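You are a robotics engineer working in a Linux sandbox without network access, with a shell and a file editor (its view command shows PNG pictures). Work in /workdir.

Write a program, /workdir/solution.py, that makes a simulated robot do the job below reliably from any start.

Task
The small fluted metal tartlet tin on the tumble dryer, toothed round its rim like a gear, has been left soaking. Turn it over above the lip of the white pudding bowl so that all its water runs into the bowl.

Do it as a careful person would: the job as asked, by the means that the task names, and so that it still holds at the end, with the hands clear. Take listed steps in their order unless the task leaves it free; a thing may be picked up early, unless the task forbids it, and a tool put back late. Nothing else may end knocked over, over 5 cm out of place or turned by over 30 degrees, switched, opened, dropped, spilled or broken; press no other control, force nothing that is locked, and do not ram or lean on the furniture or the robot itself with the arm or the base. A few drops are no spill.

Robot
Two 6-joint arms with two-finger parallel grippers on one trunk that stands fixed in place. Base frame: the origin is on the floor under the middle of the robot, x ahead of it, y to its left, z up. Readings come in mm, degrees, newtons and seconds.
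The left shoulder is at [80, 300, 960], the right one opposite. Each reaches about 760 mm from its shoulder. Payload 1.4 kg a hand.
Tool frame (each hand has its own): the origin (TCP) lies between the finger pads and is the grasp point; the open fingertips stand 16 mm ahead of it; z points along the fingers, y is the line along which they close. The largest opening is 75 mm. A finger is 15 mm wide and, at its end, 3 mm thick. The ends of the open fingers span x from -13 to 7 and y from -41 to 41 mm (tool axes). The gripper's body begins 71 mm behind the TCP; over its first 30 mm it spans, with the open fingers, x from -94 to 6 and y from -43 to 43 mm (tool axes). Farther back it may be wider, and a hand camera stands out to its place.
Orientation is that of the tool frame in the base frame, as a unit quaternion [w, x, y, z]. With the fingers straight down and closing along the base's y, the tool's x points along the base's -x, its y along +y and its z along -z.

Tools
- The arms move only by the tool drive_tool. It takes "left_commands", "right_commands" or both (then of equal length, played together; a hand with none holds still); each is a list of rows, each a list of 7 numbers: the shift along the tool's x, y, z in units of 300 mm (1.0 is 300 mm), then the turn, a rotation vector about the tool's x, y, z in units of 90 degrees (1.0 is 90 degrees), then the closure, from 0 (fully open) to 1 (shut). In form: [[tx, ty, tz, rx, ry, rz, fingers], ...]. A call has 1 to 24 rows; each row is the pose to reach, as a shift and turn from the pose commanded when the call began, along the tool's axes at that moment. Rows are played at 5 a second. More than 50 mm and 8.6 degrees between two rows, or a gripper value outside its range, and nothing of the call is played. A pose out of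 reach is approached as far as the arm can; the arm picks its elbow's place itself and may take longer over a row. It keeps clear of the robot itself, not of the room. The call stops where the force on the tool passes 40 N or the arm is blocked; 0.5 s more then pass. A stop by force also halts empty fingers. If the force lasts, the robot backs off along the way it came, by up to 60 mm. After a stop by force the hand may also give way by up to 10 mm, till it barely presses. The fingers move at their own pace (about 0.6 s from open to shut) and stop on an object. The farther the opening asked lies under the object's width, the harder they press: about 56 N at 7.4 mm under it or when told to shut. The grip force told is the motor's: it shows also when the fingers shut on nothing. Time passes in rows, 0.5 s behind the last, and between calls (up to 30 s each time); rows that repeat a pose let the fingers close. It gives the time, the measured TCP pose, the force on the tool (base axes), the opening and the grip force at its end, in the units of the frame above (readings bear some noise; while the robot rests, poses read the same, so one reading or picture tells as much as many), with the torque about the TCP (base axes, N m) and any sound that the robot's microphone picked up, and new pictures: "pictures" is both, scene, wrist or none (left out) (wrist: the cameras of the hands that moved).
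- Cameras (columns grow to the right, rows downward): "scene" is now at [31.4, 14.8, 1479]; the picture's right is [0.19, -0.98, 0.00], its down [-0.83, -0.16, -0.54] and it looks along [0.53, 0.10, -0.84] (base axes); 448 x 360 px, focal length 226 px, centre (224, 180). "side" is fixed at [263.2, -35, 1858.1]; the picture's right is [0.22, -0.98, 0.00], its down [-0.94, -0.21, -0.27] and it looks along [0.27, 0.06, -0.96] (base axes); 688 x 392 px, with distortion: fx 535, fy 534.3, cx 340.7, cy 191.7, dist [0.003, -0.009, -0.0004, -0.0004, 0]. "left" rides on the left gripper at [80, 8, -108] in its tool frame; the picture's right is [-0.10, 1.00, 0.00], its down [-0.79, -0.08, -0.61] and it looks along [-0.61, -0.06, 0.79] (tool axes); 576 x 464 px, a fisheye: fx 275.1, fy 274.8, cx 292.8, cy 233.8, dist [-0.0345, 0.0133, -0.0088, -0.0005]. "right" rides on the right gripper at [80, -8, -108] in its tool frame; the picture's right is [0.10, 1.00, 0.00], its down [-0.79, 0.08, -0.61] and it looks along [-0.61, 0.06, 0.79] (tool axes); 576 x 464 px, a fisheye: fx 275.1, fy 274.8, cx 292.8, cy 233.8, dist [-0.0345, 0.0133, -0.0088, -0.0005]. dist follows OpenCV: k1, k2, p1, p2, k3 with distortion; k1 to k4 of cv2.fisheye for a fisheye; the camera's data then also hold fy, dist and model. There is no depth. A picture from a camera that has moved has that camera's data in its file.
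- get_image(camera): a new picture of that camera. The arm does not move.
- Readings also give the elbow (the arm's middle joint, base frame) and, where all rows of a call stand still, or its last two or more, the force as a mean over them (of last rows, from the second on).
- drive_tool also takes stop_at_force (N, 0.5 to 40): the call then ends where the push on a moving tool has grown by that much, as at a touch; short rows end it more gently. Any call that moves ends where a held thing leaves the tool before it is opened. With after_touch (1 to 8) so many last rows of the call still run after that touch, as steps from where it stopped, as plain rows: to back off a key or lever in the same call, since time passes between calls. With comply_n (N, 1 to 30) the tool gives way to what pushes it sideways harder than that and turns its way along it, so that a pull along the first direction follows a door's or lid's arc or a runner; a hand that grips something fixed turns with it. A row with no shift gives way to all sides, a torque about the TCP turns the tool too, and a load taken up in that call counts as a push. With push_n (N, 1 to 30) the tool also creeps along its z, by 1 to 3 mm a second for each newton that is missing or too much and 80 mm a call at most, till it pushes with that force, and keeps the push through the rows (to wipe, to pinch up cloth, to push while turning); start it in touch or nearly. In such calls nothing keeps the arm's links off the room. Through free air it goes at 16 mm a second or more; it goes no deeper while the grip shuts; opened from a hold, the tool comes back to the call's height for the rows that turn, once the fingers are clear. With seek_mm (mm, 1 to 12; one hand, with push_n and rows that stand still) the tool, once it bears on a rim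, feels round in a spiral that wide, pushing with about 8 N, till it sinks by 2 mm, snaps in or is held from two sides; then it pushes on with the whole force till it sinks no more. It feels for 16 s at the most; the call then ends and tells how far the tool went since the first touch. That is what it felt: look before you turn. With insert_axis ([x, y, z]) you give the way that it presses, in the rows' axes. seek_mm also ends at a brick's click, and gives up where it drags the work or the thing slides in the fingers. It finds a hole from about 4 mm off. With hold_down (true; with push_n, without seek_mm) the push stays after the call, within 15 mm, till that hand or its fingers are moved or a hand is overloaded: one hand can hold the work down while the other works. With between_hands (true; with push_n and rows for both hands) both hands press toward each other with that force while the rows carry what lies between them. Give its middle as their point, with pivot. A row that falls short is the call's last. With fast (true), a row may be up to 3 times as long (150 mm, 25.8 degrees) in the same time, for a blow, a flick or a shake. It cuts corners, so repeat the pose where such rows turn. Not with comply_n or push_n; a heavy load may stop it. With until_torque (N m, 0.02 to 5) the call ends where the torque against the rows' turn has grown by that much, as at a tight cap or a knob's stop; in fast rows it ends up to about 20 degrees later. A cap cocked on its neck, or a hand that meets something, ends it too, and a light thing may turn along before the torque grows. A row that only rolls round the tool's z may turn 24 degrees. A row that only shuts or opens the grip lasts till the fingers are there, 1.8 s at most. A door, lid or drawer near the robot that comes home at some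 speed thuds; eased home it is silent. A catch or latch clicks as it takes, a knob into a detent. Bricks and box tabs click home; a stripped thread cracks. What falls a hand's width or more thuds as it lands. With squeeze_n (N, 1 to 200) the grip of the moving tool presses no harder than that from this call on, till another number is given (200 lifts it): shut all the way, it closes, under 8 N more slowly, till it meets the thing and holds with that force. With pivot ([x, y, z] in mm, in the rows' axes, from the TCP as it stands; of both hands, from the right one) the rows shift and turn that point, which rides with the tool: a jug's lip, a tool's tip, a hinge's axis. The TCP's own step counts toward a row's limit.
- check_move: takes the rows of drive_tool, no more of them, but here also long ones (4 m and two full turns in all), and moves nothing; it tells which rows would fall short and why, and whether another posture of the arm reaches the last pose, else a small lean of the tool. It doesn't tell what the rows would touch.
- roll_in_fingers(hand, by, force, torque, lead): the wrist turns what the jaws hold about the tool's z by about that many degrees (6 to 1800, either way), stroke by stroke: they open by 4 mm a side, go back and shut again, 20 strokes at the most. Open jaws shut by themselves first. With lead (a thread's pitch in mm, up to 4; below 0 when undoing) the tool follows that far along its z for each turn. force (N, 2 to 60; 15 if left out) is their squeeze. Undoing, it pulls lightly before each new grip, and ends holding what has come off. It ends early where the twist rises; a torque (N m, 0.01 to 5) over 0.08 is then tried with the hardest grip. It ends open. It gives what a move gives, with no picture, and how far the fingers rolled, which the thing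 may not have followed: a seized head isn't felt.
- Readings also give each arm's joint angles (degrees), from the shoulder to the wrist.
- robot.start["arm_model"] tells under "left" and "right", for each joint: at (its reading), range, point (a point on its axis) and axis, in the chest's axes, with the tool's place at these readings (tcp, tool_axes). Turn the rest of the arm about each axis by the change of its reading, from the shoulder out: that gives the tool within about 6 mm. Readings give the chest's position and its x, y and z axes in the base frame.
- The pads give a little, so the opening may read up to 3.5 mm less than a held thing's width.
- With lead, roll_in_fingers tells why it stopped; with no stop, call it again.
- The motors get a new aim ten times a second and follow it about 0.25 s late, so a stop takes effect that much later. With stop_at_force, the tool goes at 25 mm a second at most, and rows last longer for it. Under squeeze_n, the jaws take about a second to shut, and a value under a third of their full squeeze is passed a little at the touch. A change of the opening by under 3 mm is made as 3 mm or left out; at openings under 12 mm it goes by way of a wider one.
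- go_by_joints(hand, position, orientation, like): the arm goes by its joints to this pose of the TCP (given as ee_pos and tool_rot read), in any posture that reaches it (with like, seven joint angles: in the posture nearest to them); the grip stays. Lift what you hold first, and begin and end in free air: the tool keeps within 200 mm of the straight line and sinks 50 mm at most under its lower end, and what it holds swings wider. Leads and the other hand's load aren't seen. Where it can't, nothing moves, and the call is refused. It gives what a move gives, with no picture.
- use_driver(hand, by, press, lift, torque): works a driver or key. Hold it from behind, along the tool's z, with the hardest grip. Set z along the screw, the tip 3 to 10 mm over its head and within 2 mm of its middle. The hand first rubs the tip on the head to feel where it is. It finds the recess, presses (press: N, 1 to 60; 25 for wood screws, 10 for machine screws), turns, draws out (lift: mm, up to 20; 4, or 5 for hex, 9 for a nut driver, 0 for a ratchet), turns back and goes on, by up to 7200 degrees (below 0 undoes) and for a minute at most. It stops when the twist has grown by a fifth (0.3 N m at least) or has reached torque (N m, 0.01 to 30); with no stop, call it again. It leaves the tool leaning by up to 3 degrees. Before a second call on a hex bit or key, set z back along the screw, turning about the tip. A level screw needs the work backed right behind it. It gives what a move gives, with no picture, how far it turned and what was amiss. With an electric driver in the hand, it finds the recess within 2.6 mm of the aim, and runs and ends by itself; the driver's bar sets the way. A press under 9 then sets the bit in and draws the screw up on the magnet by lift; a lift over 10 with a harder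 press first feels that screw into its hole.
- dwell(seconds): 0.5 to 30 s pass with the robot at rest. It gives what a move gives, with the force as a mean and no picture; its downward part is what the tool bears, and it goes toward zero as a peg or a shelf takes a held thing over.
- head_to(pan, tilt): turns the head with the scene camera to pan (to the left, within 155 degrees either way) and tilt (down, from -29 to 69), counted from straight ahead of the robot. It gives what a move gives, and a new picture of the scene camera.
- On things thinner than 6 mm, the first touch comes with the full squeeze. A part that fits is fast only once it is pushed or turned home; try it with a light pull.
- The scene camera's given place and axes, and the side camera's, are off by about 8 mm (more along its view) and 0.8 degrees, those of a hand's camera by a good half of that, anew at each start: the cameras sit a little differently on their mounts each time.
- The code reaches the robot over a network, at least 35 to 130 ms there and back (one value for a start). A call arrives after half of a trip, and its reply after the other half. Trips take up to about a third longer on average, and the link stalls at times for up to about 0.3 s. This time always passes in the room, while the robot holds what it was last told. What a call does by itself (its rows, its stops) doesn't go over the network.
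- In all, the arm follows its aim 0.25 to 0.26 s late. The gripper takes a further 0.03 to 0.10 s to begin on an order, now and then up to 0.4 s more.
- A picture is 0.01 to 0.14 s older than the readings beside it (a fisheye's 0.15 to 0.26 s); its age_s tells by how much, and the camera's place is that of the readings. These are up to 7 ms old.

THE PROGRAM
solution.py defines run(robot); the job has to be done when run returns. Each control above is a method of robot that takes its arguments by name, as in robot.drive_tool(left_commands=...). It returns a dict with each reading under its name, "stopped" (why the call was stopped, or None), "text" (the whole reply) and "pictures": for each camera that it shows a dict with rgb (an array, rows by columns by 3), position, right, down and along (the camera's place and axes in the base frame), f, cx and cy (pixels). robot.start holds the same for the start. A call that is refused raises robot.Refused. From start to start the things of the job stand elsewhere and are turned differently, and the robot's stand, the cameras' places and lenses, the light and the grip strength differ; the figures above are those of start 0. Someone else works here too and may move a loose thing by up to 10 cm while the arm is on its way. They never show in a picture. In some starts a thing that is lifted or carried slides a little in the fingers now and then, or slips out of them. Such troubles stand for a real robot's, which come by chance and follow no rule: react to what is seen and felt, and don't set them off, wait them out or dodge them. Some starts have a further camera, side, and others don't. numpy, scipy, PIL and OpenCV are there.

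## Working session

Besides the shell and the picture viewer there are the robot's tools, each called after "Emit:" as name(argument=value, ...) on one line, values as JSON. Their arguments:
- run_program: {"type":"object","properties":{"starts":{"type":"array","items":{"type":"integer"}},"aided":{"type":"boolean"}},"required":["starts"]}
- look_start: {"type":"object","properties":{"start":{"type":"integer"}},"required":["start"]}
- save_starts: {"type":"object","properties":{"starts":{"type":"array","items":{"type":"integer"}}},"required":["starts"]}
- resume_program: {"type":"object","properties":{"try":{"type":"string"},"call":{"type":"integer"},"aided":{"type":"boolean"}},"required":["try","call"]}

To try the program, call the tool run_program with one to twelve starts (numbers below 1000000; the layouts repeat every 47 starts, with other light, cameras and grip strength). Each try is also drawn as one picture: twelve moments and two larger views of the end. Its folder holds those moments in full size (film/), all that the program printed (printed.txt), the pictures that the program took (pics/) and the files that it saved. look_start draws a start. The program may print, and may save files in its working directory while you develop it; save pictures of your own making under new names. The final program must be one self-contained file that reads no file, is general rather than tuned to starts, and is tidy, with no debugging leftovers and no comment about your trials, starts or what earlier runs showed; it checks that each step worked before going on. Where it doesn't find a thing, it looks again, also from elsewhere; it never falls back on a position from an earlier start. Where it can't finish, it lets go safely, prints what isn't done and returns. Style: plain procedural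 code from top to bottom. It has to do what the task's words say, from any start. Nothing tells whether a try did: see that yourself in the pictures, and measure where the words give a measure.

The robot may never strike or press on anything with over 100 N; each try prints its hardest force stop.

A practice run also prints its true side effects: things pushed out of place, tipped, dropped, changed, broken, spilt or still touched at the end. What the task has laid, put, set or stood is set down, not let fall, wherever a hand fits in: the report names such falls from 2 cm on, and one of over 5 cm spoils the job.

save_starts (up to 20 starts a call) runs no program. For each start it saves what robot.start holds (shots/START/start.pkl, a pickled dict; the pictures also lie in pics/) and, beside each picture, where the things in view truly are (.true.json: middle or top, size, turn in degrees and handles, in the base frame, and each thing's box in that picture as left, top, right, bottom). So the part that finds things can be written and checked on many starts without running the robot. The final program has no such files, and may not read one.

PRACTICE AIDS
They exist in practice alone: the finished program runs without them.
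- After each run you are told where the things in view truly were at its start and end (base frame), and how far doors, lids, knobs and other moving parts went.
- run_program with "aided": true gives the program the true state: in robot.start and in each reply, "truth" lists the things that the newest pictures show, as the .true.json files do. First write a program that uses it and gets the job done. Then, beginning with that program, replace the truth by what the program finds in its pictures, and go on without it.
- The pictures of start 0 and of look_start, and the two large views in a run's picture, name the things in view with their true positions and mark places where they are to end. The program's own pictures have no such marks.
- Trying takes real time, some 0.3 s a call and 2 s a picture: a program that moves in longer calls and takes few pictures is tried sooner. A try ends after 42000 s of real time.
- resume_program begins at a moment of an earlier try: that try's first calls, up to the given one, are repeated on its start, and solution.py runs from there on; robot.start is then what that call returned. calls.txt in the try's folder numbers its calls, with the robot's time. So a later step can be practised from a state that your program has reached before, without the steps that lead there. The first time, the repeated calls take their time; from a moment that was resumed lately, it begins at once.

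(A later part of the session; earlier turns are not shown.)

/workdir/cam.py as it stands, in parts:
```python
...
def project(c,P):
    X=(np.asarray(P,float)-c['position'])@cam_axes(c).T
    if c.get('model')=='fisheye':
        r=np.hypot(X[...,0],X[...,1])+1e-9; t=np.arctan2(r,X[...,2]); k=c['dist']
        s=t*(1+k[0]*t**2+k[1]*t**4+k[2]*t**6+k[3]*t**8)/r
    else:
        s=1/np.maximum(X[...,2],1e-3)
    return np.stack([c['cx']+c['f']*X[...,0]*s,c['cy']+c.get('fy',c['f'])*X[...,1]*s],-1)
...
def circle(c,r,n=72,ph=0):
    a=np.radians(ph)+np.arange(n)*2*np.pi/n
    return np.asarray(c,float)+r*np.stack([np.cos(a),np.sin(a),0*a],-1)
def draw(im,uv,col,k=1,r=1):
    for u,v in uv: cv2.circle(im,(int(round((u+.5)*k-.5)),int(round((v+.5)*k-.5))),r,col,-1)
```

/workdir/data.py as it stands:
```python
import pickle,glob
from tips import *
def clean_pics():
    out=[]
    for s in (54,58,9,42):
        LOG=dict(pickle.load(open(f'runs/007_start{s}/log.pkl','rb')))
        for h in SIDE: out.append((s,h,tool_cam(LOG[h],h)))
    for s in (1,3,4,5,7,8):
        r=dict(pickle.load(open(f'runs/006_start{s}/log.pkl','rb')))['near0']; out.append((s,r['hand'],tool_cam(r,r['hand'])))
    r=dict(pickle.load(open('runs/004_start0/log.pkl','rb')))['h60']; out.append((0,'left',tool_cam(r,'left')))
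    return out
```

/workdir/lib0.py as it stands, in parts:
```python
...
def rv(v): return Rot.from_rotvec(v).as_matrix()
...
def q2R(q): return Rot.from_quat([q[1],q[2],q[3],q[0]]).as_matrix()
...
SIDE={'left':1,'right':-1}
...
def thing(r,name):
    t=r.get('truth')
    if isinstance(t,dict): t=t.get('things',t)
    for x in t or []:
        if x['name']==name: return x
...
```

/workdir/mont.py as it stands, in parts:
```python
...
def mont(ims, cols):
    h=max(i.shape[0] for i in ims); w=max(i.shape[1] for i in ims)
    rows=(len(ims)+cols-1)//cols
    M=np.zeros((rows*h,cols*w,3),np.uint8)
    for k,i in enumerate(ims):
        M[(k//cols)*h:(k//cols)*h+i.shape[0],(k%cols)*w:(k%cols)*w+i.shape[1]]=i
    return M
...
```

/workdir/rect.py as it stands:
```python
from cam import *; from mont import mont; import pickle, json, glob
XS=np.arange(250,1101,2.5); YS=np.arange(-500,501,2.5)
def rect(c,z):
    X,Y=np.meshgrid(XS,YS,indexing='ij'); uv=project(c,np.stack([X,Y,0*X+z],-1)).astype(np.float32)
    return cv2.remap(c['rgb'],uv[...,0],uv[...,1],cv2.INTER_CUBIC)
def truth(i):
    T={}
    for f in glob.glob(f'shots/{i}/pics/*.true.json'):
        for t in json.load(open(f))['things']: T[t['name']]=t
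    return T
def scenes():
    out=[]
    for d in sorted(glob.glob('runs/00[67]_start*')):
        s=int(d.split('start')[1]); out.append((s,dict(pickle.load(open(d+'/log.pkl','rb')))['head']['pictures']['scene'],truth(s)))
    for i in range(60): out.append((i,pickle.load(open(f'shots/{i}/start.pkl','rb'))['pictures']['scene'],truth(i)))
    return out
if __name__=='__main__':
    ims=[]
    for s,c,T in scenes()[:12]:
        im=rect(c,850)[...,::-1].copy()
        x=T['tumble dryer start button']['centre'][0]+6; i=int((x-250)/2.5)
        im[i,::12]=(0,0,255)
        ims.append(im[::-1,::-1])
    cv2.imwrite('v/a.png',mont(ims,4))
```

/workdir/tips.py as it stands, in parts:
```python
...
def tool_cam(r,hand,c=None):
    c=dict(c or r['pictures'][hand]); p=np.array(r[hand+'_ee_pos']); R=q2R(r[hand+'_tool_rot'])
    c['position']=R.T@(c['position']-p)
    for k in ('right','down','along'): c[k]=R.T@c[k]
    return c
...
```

View /workdir/v/a.png

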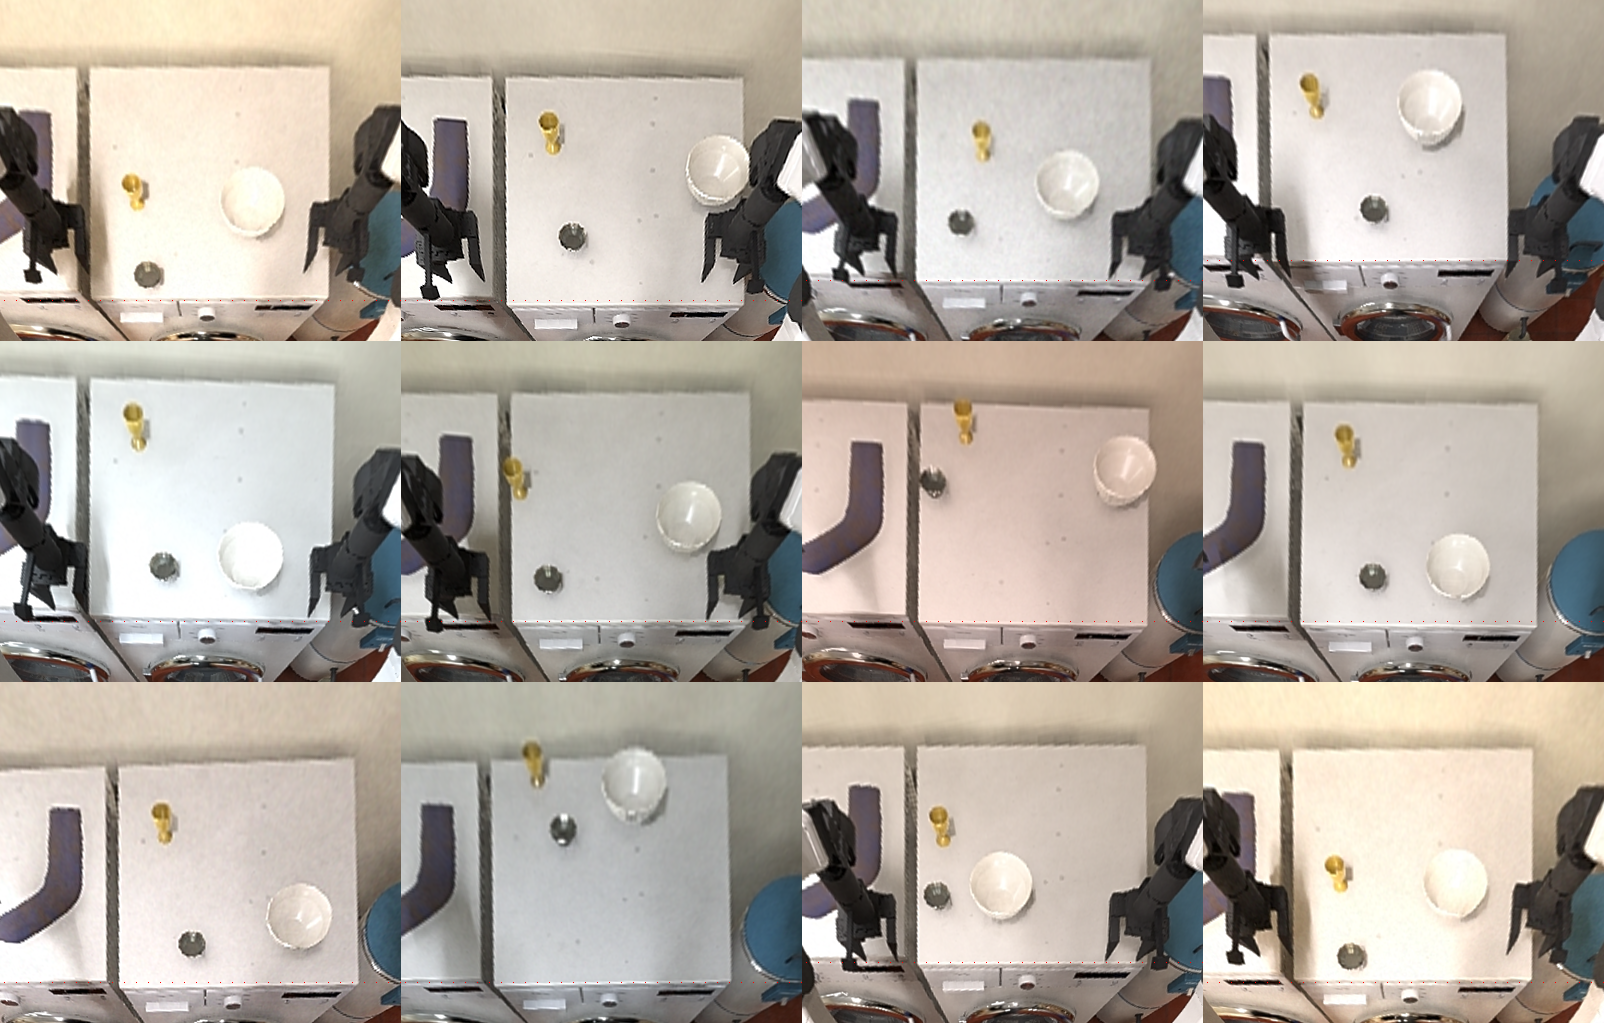

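```bash
cd /workdir
cat > fit.py <<'E'
from cam import *
from lib0 import rv,q2R,SIDE,Rot
from scipy.optimize import least_squares
FINGER=np.array([[-28,37.5,-17],[-20,37.5,-3.8],[-13,37.5,5],[-5.5,37.5,13],[5.5,37.5,13.6],[6.5,40,11.4],[6.5,42.5,-4],[6.5,44.4,-14],[6.5,52,-32],[6.5,58,-47]])
TIN=[(32.2,0),(19.5,-25)]
BOWL=[(74,0),(73.5,-3),(66,-24),(55,-41),(36,-57)]
def brightness(pic):
    return cv2.GaussianBlur(np.log(pic['rgb'].astype(np.float32).mean(2)+25),(0,0),0.7)
def sample(img,uv):
    uv=uv.astype(np.float32)
    return cv2.remap(img,uv[...,0],uv[...,1],cv2.INTER_LINEAR,borderMode=cv2.BORDER_REPLICATE)
def along_outline(pic,corners,spacing=3):
    uv=project(pic,corners); pts=[]; nrm=[]
    lens=np.linalg.norm(np.diff(uv,axis=0),axis=1); cum=np.r_[0,np.cumsum(lens)]
    s=np.arange(spacing/2,cum[-1],spacing)
    pts=np.stack([np.interp(s,cum,corners[:,k]) for k in range(3)],1)
    t=np.gradient(project(pic,pts),axis=0); t/=np.linalg.norm(t,axis=1,keepdims=True)+1e-9
    n=np.stack([t[:,1],-t[:,0]],1)
    if np.sum((project(pic,pts)-uv.mean(0))*n)<0: n=-n
    return pts,n
def silhouette(pic,rings,centre,turn,spacing=3):
    P=np.concatenate([circle([0,0,z],r,48) for r,z in rings])@turn.T+centre
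    hull=cv2.convexHull(project(pic,P).astype(np.float32),returnPoints=False).ravel()
    return along_outline(pic,P[np.r_[hull,hull[0]]],spacing)
def edges(img,uv,n,reach,signed=True):
    st=np.arange(-reach-1,reach+1.01,0.25)
    prof=sample(img,uv[:,None]+st[None,:,None]*n[:,None])
    sl=prof[:,8:]-prof[:,:-8]
    if not signed: sl=abs(sl)
    k=(sl*(1-0.3*(st[4:-4]/reach)**2)).argmax(1)
    return st[4:-4][k],sl[np.arange(len(k)),k]
def fit_pose(pic,outline,centre,sigma,reaches,signed=True,floor=0.08,turn=np.eye(3),hide=None,dbg=None):
    img=brightness(pic); x=np.zeros(6); centre=np.array(centre,float)
    for reach in reaches:
        T=rv(x[3:])@turn; c=centre+x[:3]
        P,n=outline(c,T); uv=project(pic,P)
        ok=(uv[:,0]>2)&(uv[:,0]<img.shape[1]-3)&(uv[:,1]>2)&(uv[:,1]<img.shape[0]-3)
        if hide is not None: ok&=sample(hide,uv[None])[0]<0.5
        if ok.sum()<12: return None
        P,n,uv=P[ok],n[ok],uv[ok]
        off,strength=edges(img,uv,n,reach,signed)
        w=np.sqrt(np.clip(strength/(3*floor),0,1))*(strength>floor)
        goal=uv+off[:,None]*n; body=(P-c)@T
        def res(x):
            e=((project(pic,body@(rv(x[3:])@turn).T+centre+x[:3])-goal)*n).sum(1)
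            s=max(0.8,reach/5); e=e/s
            return np.r_[w*np.sign(e)*np.sqrt(np.log1p(e*e)),x/sigma]
        x=least_squares(res,x,x_scale=np.minimum(sigma,[5,5,5,.05,.05,.05]),max_nfev=15).x
    e=((project(pic,body@(rv(x[3:])@turn).T+centre+x[:3])-goal)*n).sum(1)
    good=(abs(e)<1.6)&(w>0)
    if dbg is not None: dbg.update(uv=goal-e[:,None]*n*-1,goal=goal,good=good,e=e,body=body,n=n)
    return centre+x[:3],rv(x[3:])@turn,good.mean(),ok.mean()
def mount(cam):
    def outline(c,T):
        parts=[along_outline(cam,(FINGER*[1,s,1])@T.T+c) for s in (1,-1)]
        return [np.concatenate(p) for p in zip(*parts)]
    r=fit_pose(cam,outline,[0,0,0],np.array([8,8,8,.006,.006,.006]),(26,16,8,4,3),floor=0.15)
    return r
def true_cam(cam,m):
    c,T=m[:2]; out=dict(cam); out['position']=T.T@(cam['position']-c)
    for k in ('right','down','along'): out[k]=T.T@cam[k]
    return out
def to_base(cam,p,R):
    out=dict(cam); out['position']=p+R@cam['position']
    for k in ('right','down','along'): out[k]=R@cam[k]
    return out
def finger_mask(cam,gap):
    m=np.zeros(cam['rgb'].shape[:2],np.uint8)
    F=np.r_[[[-60,37.5,-60]],FINGER,[[6.5,61,-57],[6.5,61,-72]]]-[0,(75-gap)/2,0]
    for s in (1,-1): cv2.fillPoly(m,[project(cam,F*[1,s,1]).round().astype(np.int32)],1)
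    return cv2.dilate(m,np.ones((9,9),np.uint8)).astype(np.float32)
E
cat > t1.py <<'E'
from data import *; from fit import *; from mont import mont
import time
for s,h,c in clean_pics():
    t=time.time(); m=mount(c); print(s,h,m[0],np.degrees(Rot.from_matrix(m[1]).as_rotvec()),round(m[2],2),round(time.time()-t,2))
ims=[]
for s in (1,3,4,5,7,8):
    LOG=pickle.load(open(f'runs/006_start{s}/log.pkl','rb')); D=dict(LOG); h=D['near0']['hand']
    m=mount(tool_cam(D['near0'],h))
    for tag in ('look0','near0','low0','in0','grip0','high0','off0','look1','near1'):
        r=D[tag]; tc=true_cam(tool_cam(r,h),m); p=np.array(r[h+'_ee_pos']); R=q2R(r[h+'_tool_rot']); c=to_base(tc,p,R)
        T=thing(r,'tartlet tin'); rim=np.array(T['centre'])+[0,0,12]
        dbg={}
        f=fit_pose(c,lambda a,b:silhouette(c,TIN,a,b),rim,np.array([30,30,30,.08,.08,1e-3]),(30,20,10,5,3,3),hide=finger_mask(tc,r[h+'_finger_gap']),dbg=dbg)
        print(s,tag,f[0]-rim,np.degrees(Rot.from_matrix(f[1]).as_rotvec())[:2],'%.2f %.2f'%f[2:])
        if tag in('look0','near0','in0','grip0'):
            im=cv2.resize(c['rgb'][...,::-1],None,fx=2,fy=2); draw(im,dbg['goal'][dbg['good']],(0,255,0),2);draw(im,dbg['goal'][~dbg['good']],(0,0,255),2)
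            u,v=(project(c,f[0]-[0,0,8])*2).astype(int); ims.append(np.pad(im,((200,200),(200,200),(0,0)))[v+200-90:v+200+90,u+200-150:u+200+150][::-1,::-1])
cv2.imwrite('v/a.png',mont(ims,4))
E
python3 t1.py
```

```text
54 left [  9.    5.6 -10.6] [ 0.1 -0.  -0.1] 1.0 0.03
54 right [ 4.1 -1.6 -4.5] [ 0.1 -0.3  0. ] 1.0 0.03
58 left [-0.4  0.6  5.8] [-0.   0.2  0. ] 1.0 0.02
58 right [ 8.1 -3.  -5.6] [ 0.3 -0.  -0.3] 1.0 0.03
9 left [-5.6 -3.  10.3] [ 0.2 -0.1 -0.3] 1.0 0.02
9 right [-4.1 -0.3  6.4] [ 0.4 -0.1 -0.2] 1.0 0.02
42 left [ 2.4 -2.3 -2.7] [ 0.5  0.1 -0.1] 1.0 0.02
42 right [-1.2 -3.8 -4.5] [ 0.1 -0.2 -0.1] 1.0 0.02
1 left [ 1.6 -4.3  2.1] [-0.2 -0.3  0.3] 1.0 0.02
3 left [-0.2  5.3 -1.7] [ 0.2  0.2 -0. ] 0.99 0.02
4 left [-1.9 -3.   3.2] [ 0.3 -0.3 -0.2] 1.0 0.02
5 left [-9.  -3.4  8.9] [ 0.1 -0.4 -0. ] 0.98 0.02
7 left [9.3 1.4 0.8] [ 0.6 -0.1 -0.4] 1.0 0.02
8 left [-0.4 -3.4 -4.6] [ 0.2 -0.4 -0.1] 1.0 0.02
0 left [-2.9 -0.7 -2. ] [-0.1 -0.3  0.2] 0.99 0.02
1 look0 [ 1.4 -4.1  7.3] [ 1.  -0.8] 0.89 1.00
1 near0 [-3.4 -2.7  5.5] [0.2 1.2] 0.90 1.00
1 low0 [-4.6 -2.6  4.5] [2.1 3.3] 0.88 1.00
1 in0 [-4.3 -0.5  5.5] [1.3 1.7] 0.96 1.00
1 grip0 [ 3.3 -3.   4.2] [-2.5  0.4] 1.00 0.41
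1 high0 [ 1.4 -4.2  5.5] [-0.1 -1.2] 0.97 1.00
1 off0 [-0.7 -4.3  5.1] [-0.5  0.2] 0.83 1.00
1 look1 [ 3.5 -4.   4.7] [ 0.7 -1.2] 0.87 1.00
1 near1 [-0.9 -0.   6.5] [1.6 0.7] 0.99 1.00
3 look0 [  1.2  10.3 -15.1] [4.  2.8] 0.76 1.00
3 near0 [  3.3   9.3 -14.9] [2.7 3.9] 0.87 1.00
3 low0 [ -6.4  14.7 -11.2] [2.1 2. ] 0.83 0.99
3 in0 [-8.2 14.8 -5.5] [ 0.1 -2. ] 0.57 0.87
3 grip0 [  1.7   8.5 -11.4] [4.6 4.5] 1.00 0.77
3 high0 [ 2.1  8.  -9.6] [5.1 5.7] 0.96 0.77
3 off0 [ -1.1  11.7 -14.3] [3.2 3.6] 0.91 1.00
3 look1 [ -2.9  12.1 -17.2] [4.6 3.1] 0.78 1.00
3 near1 [  2.9   9.7 -14.9] [3.2 3.6] 0.84 1.00
4 look0 [ 17.6 -16.6   5.8] [-1.5 -9.4] 0.65 1.00
4 near0 [-3.1 -1.6 16.6] [-3.1 -0.9] 0.88 1.00
4 low0 [-7.3 -1.3 11.7] [0.9 3.6] 0.91 1.00
4 in0 [-6.9 -2.6 11.3] [-2.7 -0.1] 0.98 0.87
4 grip0 [-6.  -2.2 11.1] [-2.5 -0.5] 0.98 0.76
4 high0 [-3.8 -3.2 14.4] [0.4 4.1] 0.90 0.77
4 off0 [-1.7 -2.2 17.2] [-2.8 -1.3] 0.91 1.00
4 look1 [-0.2 -9.7 17.7] [-3. -2.] 0.84 1.00
4 near1 [-3.2 -7.7 15. ] [-4.7 -1.3] 0.86 1.00
5 look0 [ 2.2 -3.5  4.8] [ 2.  -1.3] 0.88 1.00
5 near0 [-1.7  0.1  7.4] [2.7 0.1] 0.91 1.00
5 low0 [-5.5 -0.1  5.4] [ 1.8 -1.8] 0.94 1.00
5 in0 [-7.2 -3.9  5.5] [ 0.9 -1.3] 0.97 0.86
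5 grip0 [-3.  -6.3  4.9] [ 1.8 -1.7] 1.00 0.65
5 high0 [-1.2 -3.8  7.7] [2.5 4.1] 0.97 0.67
5 off0 [ 1.9 -1.5  6.5] [ 2.5 -1.4] 0.97 1.00
5 look1 [ 2.2 -3.4  8.1] [ 1.8 -1.3] 0.89 1.00
5 near1 [-0.7 -1.5  6.2] [ 2.5 -0.6] 1.00 1.00
7 look0 [ 66.6 -30.7 -16.8] [-11.3   6. ] 0.68 1.00
7 near0 [-2.4 -4.3 11.8] [-5.1 -0.4] 0.81 1.00
7 low0 [-9.2 -1.   9.6] [-3.2  1.3] 0.93 1.00
7 in0 [-4.6 -3.   9.5] [-4.6  0.8] 0.91 0.84
7 grip0 [-5.8 -3.5  9.5] [-3.9  0.4] 0.96 0.69
7 high0 [-6.1 -4.7 11.2] [-2.2  3.4] 1.00 0.68
7 off0 [-1.5 -6.  12.7] [-3.5 -0.6] 0.72 1.00
7 look1 [-1.1 -6.8 11.3] [-3.5 -0.6] 0.80 1.00
7 near1 [-1.  -1.6 11.6] [-3.4  0.6] 0.91 1.00
8 look0 [-0.1 -3.5 -4.7] [-1.  2.] 0.92 1.00
8 near0 [ 0.8 -0.5 -4.2] [-2.   3.4] 0.83 1.00
8 low0 [-14.4   9.1   0.4] [-4.1 -2.1] 0.54 1.00
8 in0 [-10.    6.3   1.4] [-4.  -1.5] 0.58 0.87
8 grip0 [-1.7  1.7 -2. ] [-2.3  2.6] 0.99 0.70
8 high0 [-0.6  0.9 -1.1] [-1.4  4. ] 0.89 0.69
8 off0 [-1.1 -0.8 -4.1] [-1.9  3.3] 0.95 1.00
8 look1 [-0.7 -3.3 -4.3] [-2.3  2.7] 0.97 1.00
8 near1 [-1.4 -1.2 -5.3] [-1.7  3.8] 0.95 1.00
```

View /workdir/v/a.png

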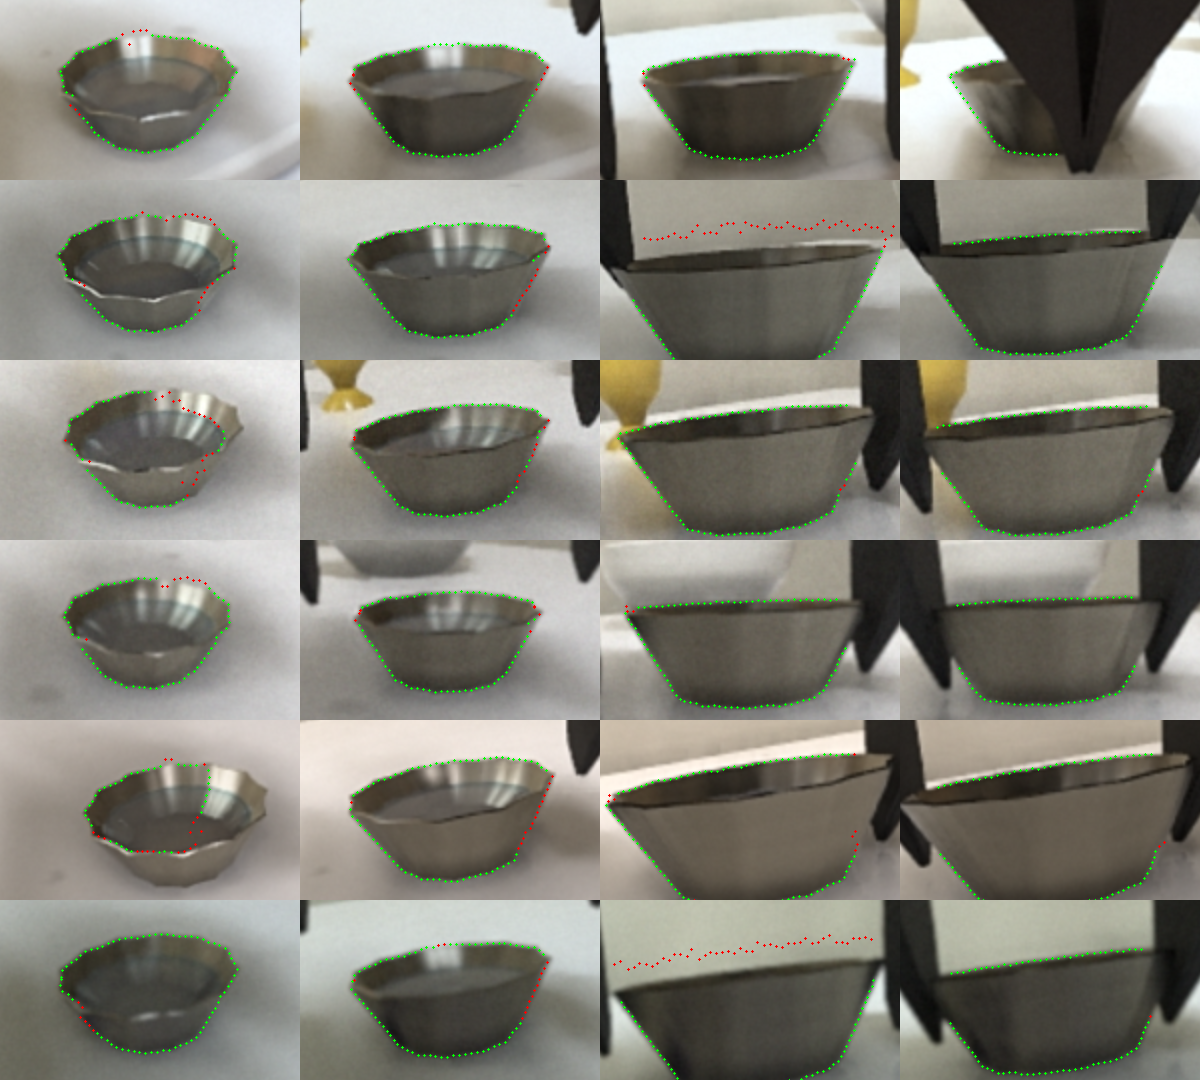

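```bash
cd /workdir; ls; cat lib0.py
```

```text
cam.py
data.py
e1.py
e2.py
e3.py
e4.py
fit.py
kin.py
lib0.py
mont.py
pics
reach.py
rect.py
runs
shots
solution.py
start0
t1.py
tab.py
tips.py
v
import numpy as np, cv2, pickle, time
from scipy.spatial.transform import Rotation as Rot
np.set_printoptions(precision=1, suppress=True, linewidth=160)
def rv(v): return Rot.from_rotvec(v).as_matrix()
def Rx(a): return rv([np.radians(a),0,0])
def Ry(a): return rv([0,np.radians(a),0])
def Rz(a): return rv([0,0,np.radians(a)])
R0=np.diag([-1.,1,-1])
def q2R(q): return Rot.from_quat([q[1],q[2],q[3],q[0]]).as_matrix()
def R2q(R):
    q=Rot.from_matrix(R).as_quat(); return [float(q[3]),float(q[0]),float(q[1]),float(q[2])]
def ori(yaw,pitch,roll=0): return Rz(yaw)@Ry(pitch-90)@R0@Rz(roll)
SIDE={'left':1,'right':-1}
def ik(hand,p,R):
    s=SIDE[hand]
    W=p-R@np.array([44.,0,166.3])-np.array([60,300.*s,960])
    yaw=np.degrees(np.arctan2(W[1],W[0]))
    M=Rz(-yaw)@R@R0
    a,b,c=Rot.from_matrix(M).as_euler('YXZ',degrees=True)
    pit=np.radians(a+90)
    r=np.hypot(W[0],W[1])-20-74*np.cos(pit); z=W[2]+74*np.sin(pit)
    d=np.hypot(r,z)
    if d>516.2 or d<60: return None
    el=180-np.degrees(np.arccos((264**2+252.25**2-d*d)/(2*264*252.25)))
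    up=np.degrees(np.arctan2(z,r)+np.arccos((264**2+d*d-252.25**2)/(2*264*d)))
    q2=90-up; q4=el+13.75
    q5=(a+180-q2-q4+180)%360-180
    return np.array([-s*yaw,q2,0,q4,q5,90+s*b,s*c])
LO=np.array([-148,-88,-1,2,-88,2,-118.]); HI=np.array([173,118,1,175,88,178,118.])
def margin(q):
    if q is None: return -99
    m=np.minimum(q-LO,HI-q); m[2]=99; m[3]=min(m[3],q[3]-13.75)
    return m.min()
class Arm:
    def __init__(s,robot,hand):
        s.robot=robot; s.hand=hand; s.last=robot.start
        s.p,s.R=s.read(); s.g=0.
    def read(s,r=None):
        r=r or s.last
        return np.array(r[s.hand+'_ee_pos'],float),q2R(r[s.hand+'_tool_rot'])
    def rows(s,poses):
        out=[]
        for p,R,g in poses:
            out.append([float(x) for x in (*(s.R.T@(p-s.p)/300),*(Rot.from_matrix(s.R.T@R).as_rotvec()/(np.pi/2)),g)])
        return out
    def play(s,poses,**kw):
        pics=kw.pop('pictures','none')
        for i in range(0,len(poses),24):
            ch=poses[i:i+24]
            s.last=s.robot.drive_tool(**{s.hand+'_commands':s.rows(ch)},pictures=pics if i+24>=len(poses) else 'none',**kw)
            s.p,s.R,s.g=ch[-1]
            if s.last['stopped']:
                print('STOPPED',s.last['stopped']); s.p,s.R=s.read(); break
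        return s.last
    def move(s,p,R=None,g=None,mm=30,deg=6,hold=0,**kw):
        R=s.R if R is None else R; g=s.g if g is None else g; p=np.array(p,float)
        w=Rot.from_matrix(s.R.T@R).as_rotvec()
        n=int(max(1,np.ceil(np.linalg.norm(p-s.p)/mm),np.ceil(np.degrees(np.linalg.norm(w))/deg)))
        poses=[(s.p+(p-s.p)*k/n,s.R@rv(w*k/n),g) for k in range(1,n+1)]
        return s.play(poses+[poses[-1]]*hold,**kw)
    def show(s,tag=''):
        p,R=s.read(); r=s.last
        print(tag,'t',r['time'],'cmd',s.p,'err',p-s.p,'rot err',np.degrees(Rot.from_matrix(R@s.R.T).as_rotvec()),'F',r[s.hand+'_force'],'gap',r[s.hand+'_finger_gap'],r[s.hand+'_grasp_force'],'q',r[s.hand+'_joint angles'])
def thing(r,name):
    t=r.get('truth')
    if isinstance(t,dict): t=t.get('things',t)
    for x in t or []:
        if x['name']==name: return x
LOG=[]
def keep(tag,r):
    LOG.append((tag,r)); pickle.dump(LOG,open('log.pkl','wb'))
def settle(A,p,R,tol=1.5,n=4,**kw):
    for i in range(n):
        pr,Rr=A.read(); e=p-pr; w=Rot.from_matrix(R@Rr.T).as_rotvec()
        if np.abs(e).max()<tol and np.degrees(np.linalg.norm(w))<1: break
        A.move(A.p+e,rv(w)@A.R,mm=8,**kw)
    pr,Rr=A.read()
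    print('  settle',i,'err',pr-p,np.degrees(Rot.from_matrix(Rr@R.T).as_rotvec()),'off',A.p-p)
def goto(A,p,R,**kw):
    A.move(p,R,**kw); settle(A,p,R)
def step(A,d,**kw):
    return A.move(A.p+np.array(d,float),**kw)
def snap(A,tag):
    r=A.robot.get_image(camera=A.hand); rr=dict(A.last); rr.update(pictures=r['pictures'],truth=r.get('truth')); rr['hand']=A.hand
    keep(tag,rr); t=thing(rr,'tartlet tin')
    p,R=A.read()
    if t: print(tag,'t',A.last['time'],'tin',t['centre'],'yaw',t['yaw'],'tilt',t['tilt'],'in hand',R.T@(np.array(t['centre'])-p),'gap',A.last[A.hand+'_finger_gap'])
    else: print(tag,'no tin')
    return rr
```

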